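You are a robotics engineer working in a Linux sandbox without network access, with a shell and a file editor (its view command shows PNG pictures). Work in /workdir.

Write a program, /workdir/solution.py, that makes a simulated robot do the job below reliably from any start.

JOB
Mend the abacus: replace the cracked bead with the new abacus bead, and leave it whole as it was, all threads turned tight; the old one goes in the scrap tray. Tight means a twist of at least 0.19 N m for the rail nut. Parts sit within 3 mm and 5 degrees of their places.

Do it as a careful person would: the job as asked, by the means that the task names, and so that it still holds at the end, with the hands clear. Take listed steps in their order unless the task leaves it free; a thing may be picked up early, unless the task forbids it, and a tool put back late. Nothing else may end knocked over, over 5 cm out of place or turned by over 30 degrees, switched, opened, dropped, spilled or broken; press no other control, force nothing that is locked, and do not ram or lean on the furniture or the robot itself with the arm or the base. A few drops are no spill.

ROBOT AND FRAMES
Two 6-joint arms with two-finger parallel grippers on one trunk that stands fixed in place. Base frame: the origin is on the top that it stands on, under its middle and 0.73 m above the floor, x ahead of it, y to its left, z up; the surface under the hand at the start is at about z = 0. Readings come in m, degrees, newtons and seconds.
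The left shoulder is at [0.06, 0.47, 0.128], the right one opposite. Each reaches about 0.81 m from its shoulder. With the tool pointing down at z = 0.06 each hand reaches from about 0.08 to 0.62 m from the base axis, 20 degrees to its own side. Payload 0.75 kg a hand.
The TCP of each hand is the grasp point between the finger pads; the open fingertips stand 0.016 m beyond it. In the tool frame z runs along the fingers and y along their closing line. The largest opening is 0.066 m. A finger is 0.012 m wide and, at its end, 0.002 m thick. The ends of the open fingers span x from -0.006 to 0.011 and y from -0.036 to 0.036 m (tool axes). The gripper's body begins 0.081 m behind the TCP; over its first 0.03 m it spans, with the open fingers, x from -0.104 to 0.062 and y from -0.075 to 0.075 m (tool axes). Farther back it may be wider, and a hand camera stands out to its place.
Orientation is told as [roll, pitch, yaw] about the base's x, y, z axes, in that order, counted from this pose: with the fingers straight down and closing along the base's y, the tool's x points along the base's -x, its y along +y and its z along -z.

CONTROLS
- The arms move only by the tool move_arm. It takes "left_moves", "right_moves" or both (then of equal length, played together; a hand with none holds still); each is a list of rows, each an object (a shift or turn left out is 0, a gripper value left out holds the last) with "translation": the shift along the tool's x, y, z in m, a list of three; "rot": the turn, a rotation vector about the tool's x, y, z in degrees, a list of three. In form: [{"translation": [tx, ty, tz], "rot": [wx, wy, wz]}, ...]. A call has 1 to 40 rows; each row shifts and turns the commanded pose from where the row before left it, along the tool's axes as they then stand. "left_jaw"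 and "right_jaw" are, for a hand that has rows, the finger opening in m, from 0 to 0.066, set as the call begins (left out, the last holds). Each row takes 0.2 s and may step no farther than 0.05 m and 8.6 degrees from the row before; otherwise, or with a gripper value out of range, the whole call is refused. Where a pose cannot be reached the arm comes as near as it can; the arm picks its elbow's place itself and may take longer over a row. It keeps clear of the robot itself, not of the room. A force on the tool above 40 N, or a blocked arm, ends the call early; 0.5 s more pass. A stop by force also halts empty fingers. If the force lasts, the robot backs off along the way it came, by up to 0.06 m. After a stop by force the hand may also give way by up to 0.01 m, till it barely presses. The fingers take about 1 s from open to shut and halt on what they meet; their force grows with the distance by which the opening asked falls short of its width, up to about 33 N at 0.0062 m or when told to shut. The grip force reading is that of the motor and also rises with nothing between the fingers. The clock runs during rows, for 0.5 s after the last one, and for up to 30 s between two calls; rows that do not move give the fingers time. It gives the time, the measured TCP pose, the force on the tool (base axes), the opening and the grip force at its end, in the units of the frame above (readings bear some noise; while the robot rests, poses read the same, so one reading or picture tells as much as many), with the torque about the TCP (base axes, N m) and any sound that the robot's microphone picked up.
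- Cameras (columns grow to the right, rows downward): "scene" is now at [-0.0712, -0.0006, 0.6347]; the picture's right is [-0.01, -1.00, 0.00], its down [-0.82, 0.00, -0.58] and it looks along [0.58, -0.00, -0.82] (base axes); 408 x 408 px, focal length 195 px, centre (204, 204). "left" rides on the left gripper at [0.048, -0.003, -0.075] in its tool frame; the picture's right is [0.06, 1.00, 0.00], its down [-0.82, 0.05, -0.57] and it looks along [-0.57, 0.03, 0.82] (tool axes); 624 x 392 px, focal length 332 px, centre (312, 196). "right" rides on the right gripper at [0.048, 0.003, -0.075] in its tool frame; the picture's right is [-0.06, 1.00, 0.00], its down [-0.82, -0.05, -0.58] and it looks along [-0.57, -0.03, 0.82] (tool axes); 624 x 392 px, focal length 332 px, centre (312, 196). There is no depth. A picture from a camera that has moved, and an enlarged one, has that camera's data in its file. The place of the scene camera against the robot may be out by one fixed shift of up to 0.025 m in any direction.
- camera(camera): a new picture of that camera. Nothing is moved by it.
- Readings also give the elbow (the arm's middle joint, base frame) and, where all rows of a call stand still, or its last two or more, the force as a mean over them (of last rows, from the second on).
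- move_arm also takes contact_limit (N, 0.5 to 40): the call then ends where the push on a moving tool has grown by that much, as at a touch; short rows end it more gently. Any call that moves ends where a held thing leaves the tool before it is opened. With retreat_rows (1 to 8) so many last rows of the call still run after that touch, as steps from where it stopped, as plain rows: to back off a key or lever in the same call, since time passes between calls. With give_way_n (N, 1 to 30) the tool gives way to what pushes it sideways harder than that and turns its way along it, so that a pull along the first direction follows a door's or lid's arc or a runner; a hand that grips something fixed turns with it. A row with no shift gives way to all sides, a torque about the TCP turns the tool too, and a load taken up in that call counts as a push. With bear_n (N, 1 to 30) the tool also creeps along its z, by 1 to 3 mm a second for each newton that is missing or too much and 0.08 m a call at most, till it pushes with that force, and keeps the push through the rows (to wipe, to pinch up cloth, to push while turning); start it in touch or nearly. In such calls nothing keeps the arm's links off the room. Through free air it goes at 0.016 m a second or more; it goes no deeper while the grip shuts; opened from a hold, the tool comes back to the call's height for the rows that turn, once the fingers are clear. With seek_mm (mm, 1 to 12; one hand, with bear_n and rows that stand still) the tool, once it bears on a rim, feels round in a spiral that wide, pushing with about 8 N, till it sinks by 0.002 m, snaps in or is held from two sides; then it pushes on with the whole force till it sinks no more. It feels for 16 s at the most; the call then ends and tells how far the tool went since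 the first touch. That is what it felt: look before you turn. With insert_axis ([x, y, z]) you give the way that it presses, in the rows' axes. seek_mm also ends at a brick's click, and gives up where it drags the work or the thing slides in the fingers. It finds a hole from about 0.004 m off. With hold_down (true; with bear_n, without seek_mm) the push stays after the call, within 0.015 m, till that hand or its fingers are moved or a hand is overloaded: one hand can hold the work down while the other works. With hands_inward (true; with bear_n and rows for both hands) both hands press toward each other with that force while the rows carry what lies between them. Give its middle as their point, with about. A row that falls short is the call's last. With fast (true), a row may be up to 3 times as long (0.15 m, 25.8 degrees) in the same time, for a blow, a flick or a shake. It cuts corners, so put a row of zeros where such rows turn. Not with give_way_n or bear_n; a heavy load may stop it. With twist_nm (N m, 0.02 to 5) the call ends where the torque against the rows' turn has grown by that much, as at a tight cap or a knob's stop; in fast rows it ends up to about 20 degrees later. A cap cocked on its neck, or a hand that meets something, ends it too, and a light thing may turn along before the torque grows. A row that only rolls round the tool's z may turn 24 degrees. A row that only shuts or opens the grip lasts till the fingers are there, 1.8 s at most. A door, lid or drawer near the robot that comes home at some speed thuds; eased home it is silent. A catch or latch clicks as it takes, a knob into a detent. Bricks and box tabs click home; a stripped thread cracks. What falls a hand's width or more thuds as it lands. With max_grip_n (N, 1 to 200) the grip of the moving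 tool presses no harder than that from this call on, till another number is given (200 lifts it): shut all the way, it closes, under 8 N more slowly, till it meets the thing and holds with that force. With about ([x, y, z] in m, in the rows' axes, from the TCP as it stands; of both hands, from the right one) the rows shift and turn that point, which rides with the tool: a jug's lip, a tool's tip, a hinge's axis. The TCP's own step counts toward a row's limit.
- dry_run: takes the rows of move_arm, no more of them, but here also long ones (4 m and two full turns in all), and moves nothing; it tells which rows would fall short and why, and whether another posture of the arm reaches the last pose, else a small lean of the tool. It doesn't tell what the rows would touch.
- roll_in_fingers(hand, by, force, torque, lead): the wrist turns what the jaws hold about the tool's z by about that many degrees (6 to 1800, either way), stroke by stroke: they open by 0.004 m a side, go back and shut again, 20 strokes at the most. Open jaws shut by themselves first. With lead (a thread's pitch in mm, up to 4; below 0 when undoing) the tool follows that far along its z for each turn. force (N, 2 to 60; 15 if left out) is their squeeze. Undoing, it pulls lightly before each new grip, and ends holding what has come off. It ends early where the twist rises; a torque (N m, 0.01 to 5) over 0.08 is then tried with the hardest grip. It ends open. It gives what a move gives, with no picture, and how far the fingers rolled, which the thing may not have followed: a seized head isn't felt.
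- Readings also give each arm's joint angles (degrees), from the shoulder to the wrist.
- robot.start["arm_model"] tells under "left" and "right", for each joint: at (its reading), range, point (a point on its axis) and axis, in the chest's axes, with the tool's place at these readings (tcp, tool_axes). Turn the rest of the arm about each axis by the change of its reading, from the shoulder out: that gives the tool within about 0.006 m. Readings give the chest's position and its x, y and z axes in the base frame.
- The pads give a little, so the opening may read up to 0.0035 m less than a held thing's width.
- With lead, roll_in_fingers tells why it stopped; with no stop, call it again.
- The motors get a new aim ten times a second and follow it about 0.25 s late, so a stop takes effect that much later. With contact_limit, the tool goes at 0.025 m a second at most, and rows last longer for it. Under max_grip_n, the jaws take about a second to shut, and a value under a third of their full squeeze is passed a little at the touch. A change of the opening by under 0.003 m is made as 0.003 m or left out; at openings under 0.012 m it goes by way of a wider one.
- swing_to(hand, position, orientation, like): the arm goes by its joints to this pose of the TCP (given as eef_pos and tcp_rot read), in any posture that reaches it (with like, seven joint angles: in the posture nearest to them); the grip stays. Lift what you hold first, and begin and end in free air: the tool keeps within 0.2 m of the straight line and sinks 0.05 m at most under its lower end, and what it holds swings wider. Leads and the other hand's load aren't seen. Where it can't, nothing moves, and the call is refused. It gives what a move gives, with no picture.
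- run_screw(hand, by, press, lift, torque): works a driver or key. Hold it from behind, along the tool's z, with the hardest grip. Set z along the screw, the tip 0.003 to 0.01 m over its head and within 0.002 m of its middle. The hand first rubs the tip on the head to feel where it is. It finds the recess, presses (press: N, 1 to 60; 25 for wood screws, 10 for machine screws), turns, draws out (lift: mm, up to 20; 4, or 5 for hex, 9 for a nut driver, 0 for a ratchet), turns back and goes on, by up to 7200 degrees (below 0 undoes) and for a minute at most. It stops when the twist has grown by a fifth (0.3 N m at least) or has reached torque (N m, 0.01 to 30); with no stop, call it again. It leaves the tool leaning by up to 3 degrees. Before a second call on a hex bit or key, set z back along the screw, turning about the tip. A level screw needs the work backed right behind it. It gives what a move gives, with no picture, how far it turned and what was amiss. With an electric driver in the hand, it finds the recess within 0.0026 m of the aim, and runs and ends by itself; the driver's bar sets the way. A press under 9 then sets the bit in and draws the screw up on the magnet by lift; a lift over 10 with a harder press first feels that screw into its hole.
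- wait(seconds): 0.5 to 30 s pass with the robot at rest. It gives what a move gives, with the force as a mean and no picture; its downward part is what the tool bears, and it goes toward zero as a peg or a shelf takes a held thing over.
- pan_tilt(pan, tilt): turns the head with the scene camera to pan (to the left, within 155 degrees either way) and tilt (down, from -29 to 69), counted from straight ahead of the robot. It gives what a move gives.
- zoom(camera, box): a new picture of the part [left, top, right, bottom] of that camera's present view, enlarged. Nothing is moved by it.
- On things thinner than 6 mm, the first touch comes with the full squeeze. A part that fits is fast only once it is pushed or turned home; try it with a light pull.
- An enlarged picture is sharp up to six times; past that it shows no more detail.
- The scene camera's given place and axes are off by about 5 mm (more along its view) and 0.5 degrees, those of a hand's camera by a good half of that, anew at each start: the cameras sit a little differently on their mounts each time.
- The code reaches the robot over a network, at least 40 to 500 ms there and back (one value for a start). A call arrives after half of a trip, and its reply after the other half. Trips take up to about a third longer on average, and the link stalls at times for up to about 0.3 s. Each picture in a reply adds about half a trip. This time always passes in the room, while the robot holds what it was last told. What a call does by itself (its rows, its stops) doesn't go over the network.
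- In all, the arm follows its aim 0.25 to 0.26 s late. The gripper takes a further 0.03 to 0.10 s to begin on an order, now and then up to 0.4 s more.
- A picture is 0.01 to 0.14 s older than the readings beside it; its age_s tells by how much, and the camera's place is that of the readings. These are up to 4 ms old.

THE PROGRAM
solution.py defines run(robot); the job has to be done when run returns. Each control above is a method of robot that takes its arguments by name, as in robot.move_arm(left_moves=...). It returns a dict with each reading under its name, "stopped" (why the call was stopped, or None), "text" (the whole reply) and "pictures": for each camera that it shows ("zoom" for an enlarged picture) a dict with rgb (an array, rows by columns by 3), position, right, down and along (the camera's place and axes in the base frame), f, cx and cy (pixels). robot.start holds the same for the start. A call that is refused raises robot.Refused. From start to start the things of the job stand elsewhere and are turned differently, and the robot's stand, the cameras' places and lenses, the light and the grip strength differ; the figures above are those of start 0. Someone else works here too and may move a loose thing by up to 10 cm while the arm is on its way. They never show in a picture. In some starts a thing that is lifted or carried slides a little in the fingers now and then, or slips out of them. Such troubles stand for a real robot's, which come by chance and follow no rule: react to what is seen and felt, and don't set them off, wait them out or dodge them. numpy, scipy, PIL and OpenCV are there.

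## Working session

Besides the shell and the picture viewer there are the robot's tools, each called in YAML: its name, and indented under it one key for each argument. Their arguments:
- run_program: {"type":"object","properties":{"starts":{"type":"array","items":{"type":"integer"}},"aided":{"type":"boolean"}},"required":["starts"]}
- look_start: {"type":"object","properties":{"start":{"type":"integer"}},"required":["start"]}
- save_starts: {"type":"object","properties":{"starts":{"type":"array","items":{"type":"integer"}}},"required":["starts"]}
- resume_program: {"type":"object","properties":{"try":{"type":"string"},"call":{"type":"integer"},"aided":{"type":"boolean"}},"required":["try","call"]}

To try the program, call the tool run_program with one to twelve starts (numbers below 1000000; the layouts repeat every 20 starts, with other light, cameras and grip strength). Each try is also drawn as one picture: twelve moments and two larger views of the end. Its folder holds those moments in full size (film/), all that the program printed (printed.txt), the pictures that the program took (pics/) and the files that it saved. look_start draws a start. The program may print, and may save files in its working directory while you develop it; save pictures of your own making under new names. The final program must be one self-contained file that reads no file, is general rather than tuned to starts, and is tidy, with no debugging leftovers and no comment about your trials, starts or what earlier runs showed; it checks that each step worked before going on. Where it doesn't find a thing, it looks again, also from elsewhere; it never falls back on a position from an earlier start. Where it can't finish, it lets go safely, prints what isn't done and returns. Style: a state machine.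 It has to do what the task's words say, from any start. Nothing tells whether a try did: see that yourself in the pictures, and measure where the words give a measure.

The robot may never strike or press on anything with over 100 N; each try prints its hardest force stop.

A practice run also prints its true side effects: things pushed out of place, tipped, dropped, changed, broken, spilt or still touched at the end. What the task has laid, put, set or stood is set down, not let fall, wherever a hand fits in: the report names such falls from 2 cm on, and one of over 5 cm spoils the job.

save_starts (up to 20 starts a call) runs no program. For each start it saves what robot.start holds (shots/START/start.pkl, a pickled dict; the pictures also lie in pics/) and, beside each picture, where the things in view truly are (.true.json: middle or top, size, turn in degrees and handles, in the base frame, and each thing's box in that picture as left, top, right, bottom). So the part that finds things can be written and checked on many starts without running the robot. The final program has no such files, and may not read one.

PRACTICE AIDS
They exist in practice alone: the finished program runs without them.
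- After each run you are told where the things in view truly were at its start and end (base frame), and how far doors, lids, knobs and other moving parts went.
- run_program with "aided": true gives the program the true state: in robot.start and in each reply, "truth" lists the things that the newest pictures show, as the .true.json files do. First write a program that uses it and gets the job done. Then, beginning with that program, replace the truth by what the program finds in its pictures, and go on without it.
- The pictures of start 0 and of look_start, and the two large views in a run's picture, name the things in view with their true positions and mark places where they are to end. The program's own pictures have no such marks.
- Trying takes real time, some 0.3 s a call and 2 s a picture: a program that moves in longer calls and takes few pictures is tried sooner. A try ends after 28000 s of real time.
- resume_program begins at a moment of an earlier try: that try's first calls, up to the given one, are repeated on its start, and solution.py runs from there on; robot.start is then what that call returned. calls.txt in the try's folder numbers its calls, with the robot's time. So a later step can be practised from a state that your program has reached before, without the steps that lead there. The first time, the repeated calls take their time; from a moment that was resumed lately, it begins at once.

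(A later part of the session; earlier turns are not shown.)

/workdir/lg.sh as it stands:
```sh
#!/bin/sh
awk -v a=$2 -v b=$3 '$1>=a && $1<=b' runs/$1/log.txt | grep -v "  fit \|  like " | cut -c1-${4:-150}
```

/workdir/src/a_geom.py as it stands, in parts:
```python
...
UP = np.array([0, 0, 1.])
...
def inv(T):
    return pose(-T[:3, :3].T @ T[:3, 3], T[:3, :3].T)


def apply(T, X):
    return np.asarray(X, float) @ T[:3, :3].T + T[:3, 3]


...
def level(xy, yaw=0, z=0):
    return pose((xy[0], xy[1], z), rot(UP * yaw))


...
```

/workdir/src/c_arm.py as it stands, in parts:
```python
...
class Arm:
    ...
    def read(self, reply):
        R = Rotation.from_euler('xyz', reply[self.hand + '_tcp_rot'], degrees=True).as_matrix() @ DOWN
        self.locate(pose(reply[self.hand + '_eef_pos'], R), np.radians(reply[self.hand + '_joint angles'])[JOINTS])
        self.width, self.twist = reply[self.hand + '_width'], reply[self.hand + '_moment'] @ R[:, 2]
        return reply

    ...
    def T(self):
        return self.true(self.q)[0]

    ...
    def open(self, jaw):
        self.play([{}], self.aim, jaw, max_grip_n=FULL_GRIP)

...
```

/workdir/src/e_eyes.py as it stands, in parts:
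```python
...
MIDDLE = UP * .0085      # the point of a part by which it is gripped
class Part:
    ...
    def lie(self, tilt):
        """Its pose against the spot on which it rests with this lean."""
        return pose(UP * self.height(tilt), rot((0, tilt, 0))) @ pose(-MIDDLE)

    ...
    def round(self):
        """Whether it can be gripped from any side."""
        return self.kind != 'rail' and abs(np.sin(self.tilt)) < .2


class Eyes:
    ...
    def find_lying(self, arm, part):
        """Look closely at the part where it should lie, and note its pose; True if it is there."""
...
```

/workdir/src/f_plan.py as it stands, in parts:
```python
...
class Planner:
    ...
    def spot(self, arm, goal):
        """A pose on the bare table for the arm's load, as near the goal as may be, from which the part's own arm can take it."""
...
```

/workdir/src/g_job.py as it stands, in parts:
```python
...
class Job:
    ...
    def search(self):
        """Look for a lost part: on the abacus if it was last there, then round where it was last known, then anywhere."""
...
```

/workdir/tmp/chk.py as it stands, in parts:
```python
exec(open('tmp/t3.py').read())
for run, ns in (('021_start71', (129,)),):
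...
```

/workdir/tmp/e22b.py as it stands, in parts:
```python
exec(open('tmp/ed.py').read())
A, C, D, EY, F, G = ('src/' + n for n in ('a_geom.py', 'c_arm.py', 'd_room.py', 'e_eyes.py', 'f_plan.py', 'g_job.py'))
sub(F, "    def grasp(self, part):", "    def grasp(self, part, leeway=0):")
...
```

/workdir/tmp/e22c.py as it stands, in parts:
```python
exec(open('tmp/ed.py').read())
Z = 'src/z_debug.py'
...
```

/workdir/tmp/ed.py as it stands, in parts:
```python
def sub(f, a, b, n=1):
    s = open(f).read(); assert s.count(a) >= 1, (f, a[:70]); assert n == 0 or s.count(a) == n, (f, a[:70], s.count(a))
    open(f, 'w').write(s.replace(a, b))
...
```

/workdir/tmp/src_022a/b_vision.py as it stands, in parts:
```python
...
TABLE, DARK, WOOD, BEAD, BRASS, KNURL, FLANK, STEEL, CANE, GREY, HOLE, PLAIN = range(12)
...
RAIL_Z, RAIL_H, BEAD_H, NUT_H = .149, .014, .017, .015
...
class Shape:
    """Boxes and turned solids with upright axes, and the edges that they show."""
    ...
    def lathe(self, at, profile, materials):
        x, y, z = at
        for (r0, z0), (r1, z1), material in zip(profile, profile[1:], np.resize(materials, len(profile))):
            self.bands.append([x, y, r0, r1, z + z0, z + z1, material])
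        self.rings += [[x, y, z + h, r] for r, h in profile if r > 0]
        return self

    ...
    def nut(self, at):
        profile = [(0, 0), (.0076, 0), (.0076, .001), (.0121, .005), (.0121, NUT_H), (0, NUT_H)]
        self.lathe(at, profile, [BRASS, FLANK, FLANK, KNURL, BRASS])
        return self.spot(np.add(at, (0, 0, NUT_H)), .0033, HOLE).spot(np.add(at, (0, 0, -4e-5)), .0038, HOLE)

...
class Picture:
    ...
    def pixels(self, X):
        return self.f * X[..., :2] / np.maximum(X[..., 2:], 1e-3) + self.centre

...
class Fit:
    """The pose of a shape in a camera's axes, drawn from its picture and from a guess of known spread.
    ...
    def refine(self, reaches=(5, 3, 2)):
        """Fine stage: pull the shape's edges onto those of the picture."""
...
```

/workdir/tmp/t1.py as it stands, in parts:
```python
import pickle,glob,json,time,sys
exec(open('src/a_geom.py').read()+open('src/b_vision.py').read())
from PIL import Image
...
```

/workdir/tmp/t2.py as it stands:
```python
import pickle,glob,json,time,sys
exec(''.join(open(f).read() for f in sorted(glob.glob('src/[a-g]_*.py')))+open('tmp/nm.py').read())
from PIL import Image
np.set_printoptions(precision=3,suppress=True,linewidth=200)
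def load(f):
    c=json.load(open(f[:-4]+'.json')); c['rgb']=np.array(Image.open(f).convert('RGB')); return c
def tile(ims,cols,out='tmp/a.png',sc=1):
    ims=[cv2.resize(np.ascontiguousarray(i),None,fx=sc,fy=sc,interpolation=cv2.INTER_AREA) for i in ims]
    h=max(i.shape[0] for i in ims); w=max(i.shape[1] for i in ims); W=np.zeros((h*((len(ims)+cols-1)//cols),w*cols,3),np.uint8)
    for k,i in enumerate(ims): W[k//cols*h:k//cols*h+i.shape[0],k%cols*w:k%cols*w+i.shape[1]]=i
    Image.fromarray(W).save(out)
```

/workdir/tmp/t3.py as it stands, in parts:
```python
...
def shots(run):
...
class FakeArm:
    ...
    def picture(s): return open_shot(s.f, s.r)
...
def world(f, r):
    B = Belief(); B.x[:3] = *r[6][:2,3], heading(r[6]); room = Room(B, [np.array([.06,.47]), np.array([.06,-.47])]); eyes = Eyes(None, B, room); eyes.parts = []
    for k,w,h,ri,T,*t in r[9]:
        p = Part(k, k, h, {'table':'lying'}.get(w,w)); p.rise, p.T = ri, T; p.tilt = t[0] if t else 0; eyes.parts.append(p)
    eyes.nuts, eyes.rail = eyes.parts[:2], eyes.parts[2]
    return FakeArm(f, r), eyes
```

```bash
cd /workdir && for f in runs/019_*/log.txt runs/022_*/log.txt; do awk -v n=${f:5:11} '/SCREW_ON/{a=1; w=$3} a==1&&/ roll /{z=$5; a=2; next} a==2&&/settle/{s=$0; sub(/.*s \[/,"[",s); sub(/->.*/,"",s); print n,w,z,s; a=0}' $f; done | column -c 200; grep -h "settle" runs/022_*/log.txt | awk '{l=$3; sub(/lag/,"",l); if(l+0>=5) print}' | cut -c1-130
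```

```text
 191.5     settle lag6 5.4s [-2.2   1.22  6.5 ] -> [ 0.47 -1.59  0.99] [-0.21 -1.01  0.55]
 218.2     settle lag5 4.0s [-0.88  2.41 -7.34] -> [ 0.66 -1.44  1.79] [ 0.23 -0.89  0.25]
 439.9     settle lag5 3.5s [ 0.03  1.9  -0.4 ] -> [-0.73  1.22 -0.47] [-0.1  -0.16 -0.01]
1229.9     settle lag5 3.7s [2.04 0.65 0.77] -> [ 0.41 -0.23 -0.57] [ 0.55 -0.44  1.07]
 263.9     settle lag7 3.9s [-2.75 -0.13  0.75] -> [ 0.62 -0.63  0.47] [-0.36 -1.1   1.04]
1128.8     settle lag9 1.1s [-3.51 -0.7  -5.82] -> [-0.65  0.76 -2.01] [0.3  0.08 0.03]
1156.2     settle lag6 3.3s [0.65 0.45 1.92] -> [-0.45 -0.56 -0.45] [-0.1  -0.08  0.46]
1183.4     settle lag8 4.6s [0.05 0.68 2.51] -> [ 0.22 -0.49  0.2 ] [ 0.11  0.06 -0.06]
 179.9     settle lag6 5.6s [-0.61 -1.34 -0.17] -> [0.01 1.03 0.33] [ 0.26 -0.67  0.66]
1341.2     settle lag39 0.0s [-34.67 -25.4   10.74] -> [-34.67 -25.4   10.74] [-1.05 -1.72 -2.81]
1354.7     settle lag35 0.9s [-35.03 -22.95   4.79] -> [-29.76 -21.45  -0.01] [-1.16 -0.31  0.87]
1364.8     settle lag12 0.0s [1.24 0.86 3.84] -> [1.24 0.86 3.84] [-0.24 -1.42  1.42]
1375.0     settle lag9 0.0s [9.25 9.19 5.69] -> [9.25 9.19 5.69] [ 1.23 -1.5   1.44]
1403.3     settle lag6 3.4s [0.21 0.03 7.8 ] -> [ 0.82 -0.16  0.06] [-0.13 -0.14  0.  ]
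 640.1     settle lag5 0.0s [-0.54 -2.03 -0.27] -> [-0.54 -2.03 -0.27] [ 0.29  0.12 -0.3 ]
 484.2     settle lag5 0.0s [ 2.18 -1.17  0.02] -> [ 2.18 -1.17  0.02] [0.02 0.04 0.13]
1189.0     settle lag5 0.0s [ 0.9   1.22 -0.52] -> [ 0.9   1.22 -0.52] [ 0.6  -0.13  0.12]bash: column: command not found
```

```bash
cd /workdir && ./lg.sh 022_start84 760 850 140 | grep -v "line\|scan" | head -70
```

```text
 760.0     set_aim [0. 0. 0. 0. 0. 0.]
 760.0 SEARCH near rail nut left
 762.6    travel left [318.  92. 267.] yaw 180 lean 6 top 267 miss [ 0.26 -0.38 -0.48]
 762.6     sight True [286.62   0.66] 270.17
 762.6     on_abacus lost [275.21 141.2  200.52]
 762.6 PICK_UP near rail nut left
 762.6     grasp near rail nut {} [278.42 179.06   0.  ] tilt 0 ('left', 'lean 0', array([-0.  , -2.  , 17.52]))
 774.1    travel left [278. 181.  58.] yaw 90 lean 0 top 266 miss [-0.15  0.27  1.29]
 774.1     lying True [278.94 179.93   0.  ] yaw 180.0 tilt 180
 774.1 PICK_UP near rail nut left
 774.1     grasp near rail nut {} [278.94 179.93   0.  ] tilt 180 ('left', 'lean 42', array([-1.17, -4.38, 19.2 ]))
 789.0    travel left [280. 184.  59.] yaw -105 lean 42 top 215 miss [ 0.37 -0.96 -0.24]
 789.0     lying True [279.83 189.79   0.  ] yaw 29.6 tilt 90
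 789.0 PICK_UP near rail nut left
 789.0     grasp near rail nut {} [279.83 189.79   0.  ] tilt 90 ('left', 'lean 37', array([ 7.01,  0.  , 18.09]))
 801.3    travel left [286. 193.  58.] yaw 30 lean 37 top 120 miss [ 0.06  0.59 -0.81]
 801.3     lying True [280.18 181.11   0.  ] yaw 29.6 tilt 0
 801.3 PICK_UP near rail nut left
 801.3     grasp near rail nut {} [280.18 181.11   0.  ] tilt 0 ('left', 'lean 0', array([ 1.  ,  1.73, 17.52]))
 808.7    travel left [280. 183.  58.] yaw 90 lean 0 top 215 miss [0.64 0.5  0.38]
 808.7     lying True [279.   181.15   0.  ] yaw 29.6 tilt 0
 810.7     settle lag1 0.0s [ 0.49  1.07 -0.8 ] -> [ 0.49  1.07 -0.8 ] [ 0.1  -0.15 -0.05]
 810.7     lying True [279.33 180.04   0.  ] yaw 29.5 tilt -180
 810.7 PICK_UP near rail nut left
 810.7     grasp near rail nut {} [279.33 180.04   0.  ] tilt -180 ('left', 'lean 42', array([ 3.21,  3.21, 19.2 ]))
 824.4    travel left [281. 184.  59.] yaw -105 lean 41 top 215 miss [ 0.46 -2.06  1.73]
 824.4     lying True [280.04 193.34   0.  ] yaw -53.5 tilt 90
 824.4 PICK_UP near rail nut left
 824.4     grasp near rail nut {} [280.04 193.34   0.  ] tilt 90 ('left', 'lean 20', array([-1.2 ,  0.  , 21.25]))
 833.9    travel left [279. 194.  61.] yaw -54 lean 20 top 120 miss [ 1.41 -0.12  0.53]
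 833.9     lying True [279.12 179.46   0.  ] yaw -53.5 tilt 0
 833.9 PICK_UP near rail nut left
 833.9     grasp near rail nut {} [279.12 179.46   0.  ] tilt 0 ('left', 'lean 0', array([-1.73,  1.  , 17.52]))
 843.2    travel left [279. 181.  58.] yaw 96 lean 0 top 215 miss [-1.25  2.02 -2.09]
 843.2     lying True [279.03 180.54   0.  ] yaw -53.5 tilt -0
 845.2     settle lag0 0.0s [-0.76  0.35 -1.43] -> [-0.76  0.35 -1.43] [ 0.14  0.21 -0.01]
 845.2     lying True [278.92 181.44   0.  ] yaw -53.5 tilt -0
 846.9     settle lag0 0.0s [ 0.69 -0.21 -0.63] -> [ 0.69 -0.21 -0.63] [0.03 0.08 0.16]
 848.5     shut () w 0.024 z 18.2
```

```bash
cd /workdir && for f in runs/019_*/log.txt runs/022_*/log.txt; do awk -v n=${f:5:11} '/SCREW_ON/{a=1; w=$3} a==1&&/ roll /{z=$5; a=2; next} a==2&&/settle/{s=$0; sub(/.*s \[/,"[",s); sub(/->.*/,"",s); printf "%s %s %s %s\n", n,w,z,s; a=0}' $f; done | paste - - | cut -c1-140; awk '$1>=750 && $1<=846' runs/022_start84/log.txt | grep -E "TRUTH|fit v|like|lying [TF]" | grep -v scan | awk '/fit v/{f=$3" "$5" "$6} /like/{printf "%s %s | ", f,$3} /lying|TRUTH/{print $0}' | sed -E 's/\| v[0-9]+/|/g' | cut -c1-330
```

```text
019_start40 near 182.8 [-0.41  1.36  2.66] 	019_start40 far 181.4 [3.11 0.11 4.18] 
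019_start41 near 182.4 [1.55 1.16 3.12] 	019_start41 far 183.2 [-0.35  0.45  2.81] 
019_start44 near 182.8 [0.46 1.44 3.08] 	019_start44 far 185.1 [-2.13 -1.28  1.17] 
019_start46 near 180.1 [2.79 1.18 5.64] 	019_start47 near 181.5 [ 2.81 -0.91  4.25] 
019_start47 far 198.0 [ 28.02  13.65 -11.96] 	019_start48 near 178.4 [ 3.41 -0.14  7.4 ] 
019_start48 far 195.4 [12.63  7.04 -9.75] 	019_start5/ near 183.8 [0.46 1.77 2.25] 
019_start5/ far 183.6 [2.93 0.47 1.96] 	019_start50 near 187.7 [-1.08  1.84 -2.15] 
019_start50 far 185.6 [1.92 0.11 0.24] 	019_start51 near 180.7 [ 1.88 -0.4   5.17] 
019_start51 far 182.5 [1.71 1.14 3.25] 	019_start51 far 182.4 [ 0.58 -1.17  2.41] 
019_start52 near 182.1 [ 0.66 -3.24  3.74] 	019_start52 far 183.2 [ 1.38 -0.05  2.83] 
019_start53 near 184.0 [-1.14 -0.89  1.99] 	019_start53 far 182.5 [5.66 0.86 3.18] 
019_start58 near 182.4 [ 0.43 -1.41  3.15] 	019_start58 far 186.1 [ 1.23 -0.49 -0.5 ] 
022_start80 near 181.5 [ 3.31 -0.39  4.04] 	022_start80 far 185.1 [2.04 0.65 0.77] 
022_start81 near 179.4 [ 4.37 -0.07  6.53] 	022_start81 far 184.5 [0.2  0.28 1.24] 
022_start84 near 181.7 [ 3.39 -0.66  3.58] 	022_start87 near 180.3 [4.37 0.34 5.19] 
022_start87 far 175.4 [-34.67 -25.4   10.74] 	022_start87 far 177.8 [0.21 0.03 7.8 ] 
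022_start91 near 180.4 [2.4  1.45 5.09] 	022_start92 near 178.3 [ 2.74 -0.84  7.49] 
022_start92 far 183.4 [1.68 0.51 2.29] 	022_start93 near 179.7 [ 2.69 -1.32  6.25] 
022_start93 far 182.9 [2.31 0.9  2.84] 	
v149 0.68 56 0.83 | 0.81 107 0.76 | 0.55 59 0.81 |  774.1     lying True [278.94 179.93   0.  ] yaw 180.0 tilt 180
v150 0.55 31 0.70 | 0.56 43 0.66 | 0.58 37 0.74 | 0.58 38 0.73 |  789.0     lying True [279.83 189.79   0.  ] yaw 29.6 tilt 90
v151 0.91 64 0.75 |  801.3     lying True [280.18 181.11   0.  ] yaw 29.6 tilt 0
v152 0.71 58 0.87 |  808.7     lying True [279.   181.15   0.  ] yaw 29.6 tilt 0
v153 0.62 64 0.85 | 0.60 62 0.85 | 0.78 129 0.84 |  810.7     lying True [279.33 180.04   0.  ] yaw 29.5 tilt -180
v154 0.59 42 0.68 |  824.4     lying True [280.04 193.34   0.  ] yaw -53.5 tilt 90
v155 0.76 64 0.89 |  833.9     lying True [279.12 179.46   0.  ] yaw -53.5 tilt 0
v156 0.72 58 0.90 |  843.2     lying True [279.03 180.54   0.  ] yaw -53.5 tilt -0
v157 0.61 62 0.91 |  845.2     lying True [278.92 181.44   0.  ] yaw -53.5 tilt -0
```

```bash
cd /workdir && cat > tmp/crop.py <<'E'
exec(open('tmp/t3.py').read())
ims=[]
for a in sys.argv[1:]:
    run, ns = a.split(':'); ns = [int(n) for n in ns.split(',')]
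    for f, r in shots(run):
        if r[0] in ns:
            arm, eyes = world(f, r); pic = arm.picture()
            ps = sorted((p for p in eyes.parts if p.where == 'lying'), key=lambda p: np.linalg.norm(p.T[:2,3]-arm.T[:2,3]))
            u = pic.pixels(apply(inv(arm.eye), ps[0].T[:3,3] + UP*.008)).astype(int); u = np.clip(u, 70, pic.size-70)
            im = cv2.resize(pic.rgb[u[1]-70:u[1]+70, u[0]-70:u[0]+70].astype(np.uint8), None, fx=2.2, fy=2.2, interpolation=cv2.INTER_CUBIC)
            cv2.putText(im, '%s %d' % (run[-2:], r[0]), (4,16), 0, .55, (255,0,0), 2); ims.append(im)
tile(ims, 5)
E
python3 tmp/crop.py 022_start84:149,150,151,152,153,154,155,156,157; tail -3 runs/022_start84/log.txt; grep -n "TRUTH" runs/022_start84/log.txt | cut -c1-160 | tail -12
```

```text
1482.1 FINISH  left
1486.1    travel left [250. 420. 320.] yaw -17 lean 0 top 320 miss [-0.15 -0.23 -1.75]
1486.1 REPORT  left
3:   5.1       TRUTH [('acus bead', 130, -23, 9, 0)]
308: 294.6       TRUTH [('acus rail', 454, 95, 7, 0)]
333: 321.3       TRUTH [('acus bead', 180, 157, 9, 0)]
358: 348.6       TRUTH [('acus bead', 373, 205, 9, 0)]
494: 451.8       TRUTH [('acus bead', 181, 235, 9, 0)]
523: 482.3       TRUTH [('acus bead', 270, 265, 13, 90)]
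681: 549.0       TRUTH [('acus bead', 325, 287, 9, 180)]
751: 595.8       TRUTH [('acus bead', 288, 0, 91, 180)]
871: 676.2       TRUTH [('acus rail', 375, 60, 7, 0)]
904: 698.6       TRUTH [('acus rail', 423, 61, 7, 0)]
```

View /workdir/tmp/a.png

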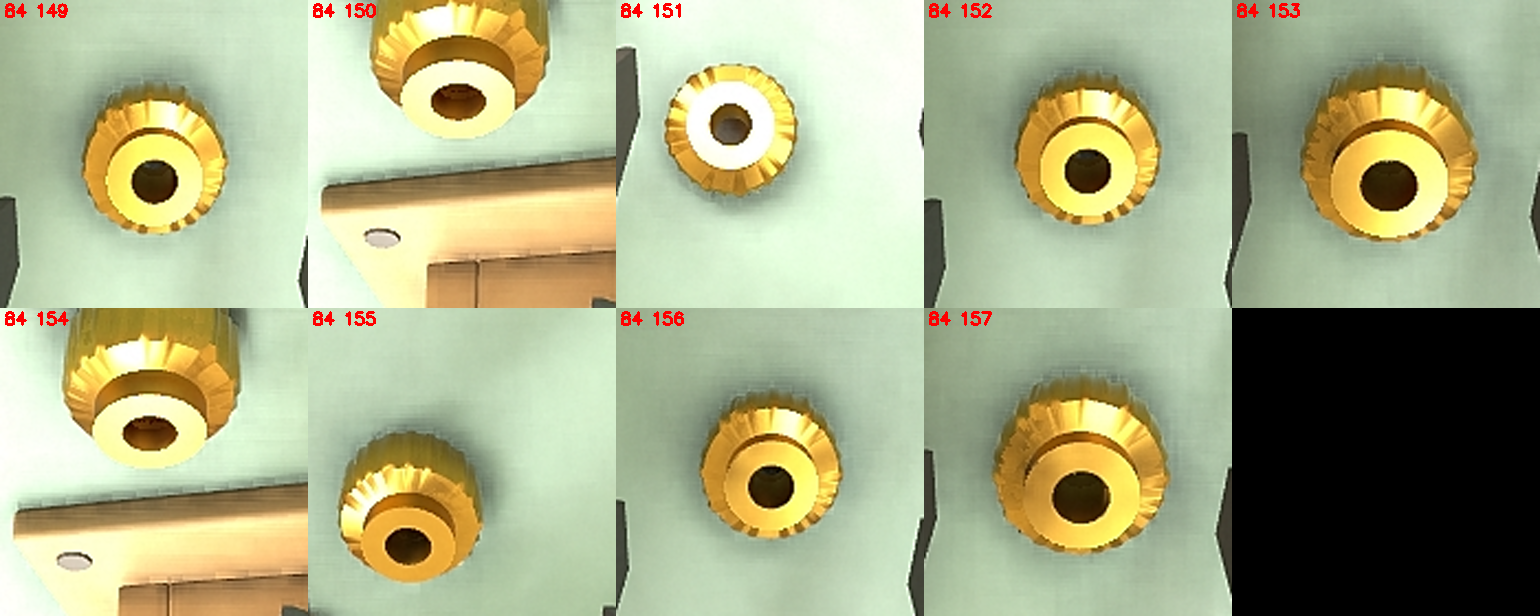

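```bash
cd /workdir && cat > tmp/prof.py <<'E'
exec(open('tmp/t3.py').read())
import itertools
S=[]
for run, ns in (('022_start84',(149,151,152,153,155,156,157)),('021_start74',(164,165,166))):
    for f, r in shots(run):
        if r[0] in ns:
            arm, eyes = world(f, r); p = sorted((p for p in eyes.nuts if p.where == 'lying'), key=lambda p: np.linalg.norm(p.T[:2,3]-arm.T[:2,3]))[0]
            pic = arm.picture(); T = p.T if run[2]=='1' else level((.279,.1805))
            fit = Fit(pic, p.shape, inv(arm.eye) @ T @ p.lie(np.pi), [.005,.005,.004,.01,.01,1e-4], [], MIDDLE).search().refine()
            S.append((pic, fit.T))
def mk(rh,h1,h2,ro,hole):
    s = Shape(); s.lathe((0,0,0), [(0,0),(rh,0),(rh,h1),(.0121,h2),(.0121,NUT_H),(0,NUT_H)], [BRASS,KNURL if ro else FLANK,FLANK,KNURL,BRASS])
    return s.spot((0,0,NUT_H),.0033,HOLE).spot((0,0,-4e-5),hole,HOLE)
res=[]
for rh,h1,h2,ro,hole in itertools.product((.0072,.0076,.008),(.001,.002,.003,.004),(.005,.006,.007),(0,1),(.003,.0034,.0038)):
    s = mk(rh,h1,h2,ro,hole)
    F=[Fit(pic, s, T, [.002,.002,.003,.01,.01,1e-4], [], MIDDLE).refine() for pic,T in S]
    res.append((np.mean([f.share for f in F]), np.mean([f.count for f in F]), rh,h1,h2,ro,hole))
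for r in sorted(res,reverse=True)[:14]: print(np.round(r,4))
print([r for r in res if r[2:]==(.0076,.001,.005,0,.0038)])
E
time python3 tmp/prof.py
```

```text
[  0.907 121.      0.008   0.004   0.005   1.      0.004]
[  0.902 120.5     0.008   0.003   0.005   1.      0.004]
[  0.9   113.      0.008   0.003   0.005   0.      0.004]
[  0.899 115.1     0.008   0.002   0.005   0.      0.004]
[  0.898 111.6     0.008   0.004   0.005   0.      0.004]
[  0.896 119.7     0.008   0.001   0.005   0.      0.004]
[  0.892 119.7     0.008   0.001   0.005   1.      0.004]
[  0.879 116.6     0.008   0.004   0.006   1.      0.004]
[  0.876 116.1     0.008   0.001   0.006   0.      0.004]
[  0.874 116.4     0.008   0.001   0.006   1.      0.004]
[  0.869 108.8     0.008   0.003   0.006   0.      0.004]
[  0.869 107.7     0.008   0.004   0.006   0.      0.004]
[  0.869 108.1     0.008   0.004   0.005   0.      0.004]
[  0.866 110.2     0.008   0.002   0.005   0.      0.004]
[(np.float64(0.8577075364887736), np.float64(113.5), 0.0076, 0.001, 0.005, 0, 0.0038)]
real	0m17.845s
user	0m17.786s
sys	0m0.256s
```

```bash
cd /workdir && cat > tmp/e23.py <<'E'
exec(open('tmp/ed.py').read())
A, B, C, D, EY, F, G = ('src/' + n for n in ('a_geom.py', 'b_vision.py', 'c_arm.py', 'd_room.py', 'e_eyes.py', 'f_plan.py', 'g_job.py'))
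sub(B, "(0, 0), (.0076, 0), (.0076, .001), (.0121, .005)", "(0, 0), (.008, 0), (.008, .003), (.0121, .005)")
sub(B, "[BRASS, FLANK, FLANK, KNURL, BRASS]", "[BRASS, KNURL, FLANK, KNURL, BRASS]")
E
python3 tmp/e23.py; cat > tmp/cls.py <<'E'
exec(open('tmp/t3.py').read())
from multiprocessing import Pool
def one(run):
    out=[]
    for f, r in shots(run):
        if r[8]: continue
        arm, eyes = world(f, r)
        ps = [p for p in eyes.nuts if p.where == 'lying' and np.linalg.norm(p.T[:2,3]-arm.T[:2,3]) < .03 and arm.T[2,3] < .08 and arm.T[2,3] > .025]
        if not ps: continue
        p = ps[0]; t0 = p.tilt; p.sure = False; pic = arm.picture()
        u = pic.pixels(apply(inv(arm.eye), p.T[:3,3] + UP*.008)).astype(int); u = np.clip(u, 60, pic.size-60)
        log = []
        old = Fit.likeness
        def lk(s):
            v = old(s); log.append((s.share + v, s.count)); return v
        Fit.likeness = lk
        ok = eyes.find_lying(arm, p); Fit.likeness = old
        sc = sorted(((a + .002*b, a, b) for a, b in log), reverse=True) + [(0,0,0)]*2
        out.append((run[-2:], r[0], ok, abs(np.degrees(p.tilt)), sc[0], sc[1], pic.rgb[u[1]-60:u[1]+60, u[0]-60:u[0]+60].astype(np.uint8), np.degrees(np.arccos(-arm.T[2,2]))))
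    return out
runs = [d[5:] for d in sorted(glob.glob('runs/022_*'))]
with Pool(8) as P: R = sum(P.map(one, runs), [])
pickle.dump(R, open('tmp/cls.pkl','wb'))
R.sort(key=lambda r: (r[2], round(r[3]/90), r[4][0]))
ims=[]
for r in R:
    im = r[6].copy(); cv2.putText(im, '%s %d %s' % (r[0], r[1], '%.0f' % r[3] if r[2] else 'X'), (2,11), 0, .38, (255,0,0), 1); cv2.putText(im, '%.2f %d l%.0f' % (r[4][1], r[4][2], r[7]), (2,116), 0, .38, (0,0,200), 1); ims.append(im)
print(len(ims)); tile(ims, 16)
E
nproc; time OMP_NUM_THREADS=1 python3 tmp/cls.py
```

```text
2
279
real	5m40.307s
user	10m2.408s
sys	0m49.686s
```

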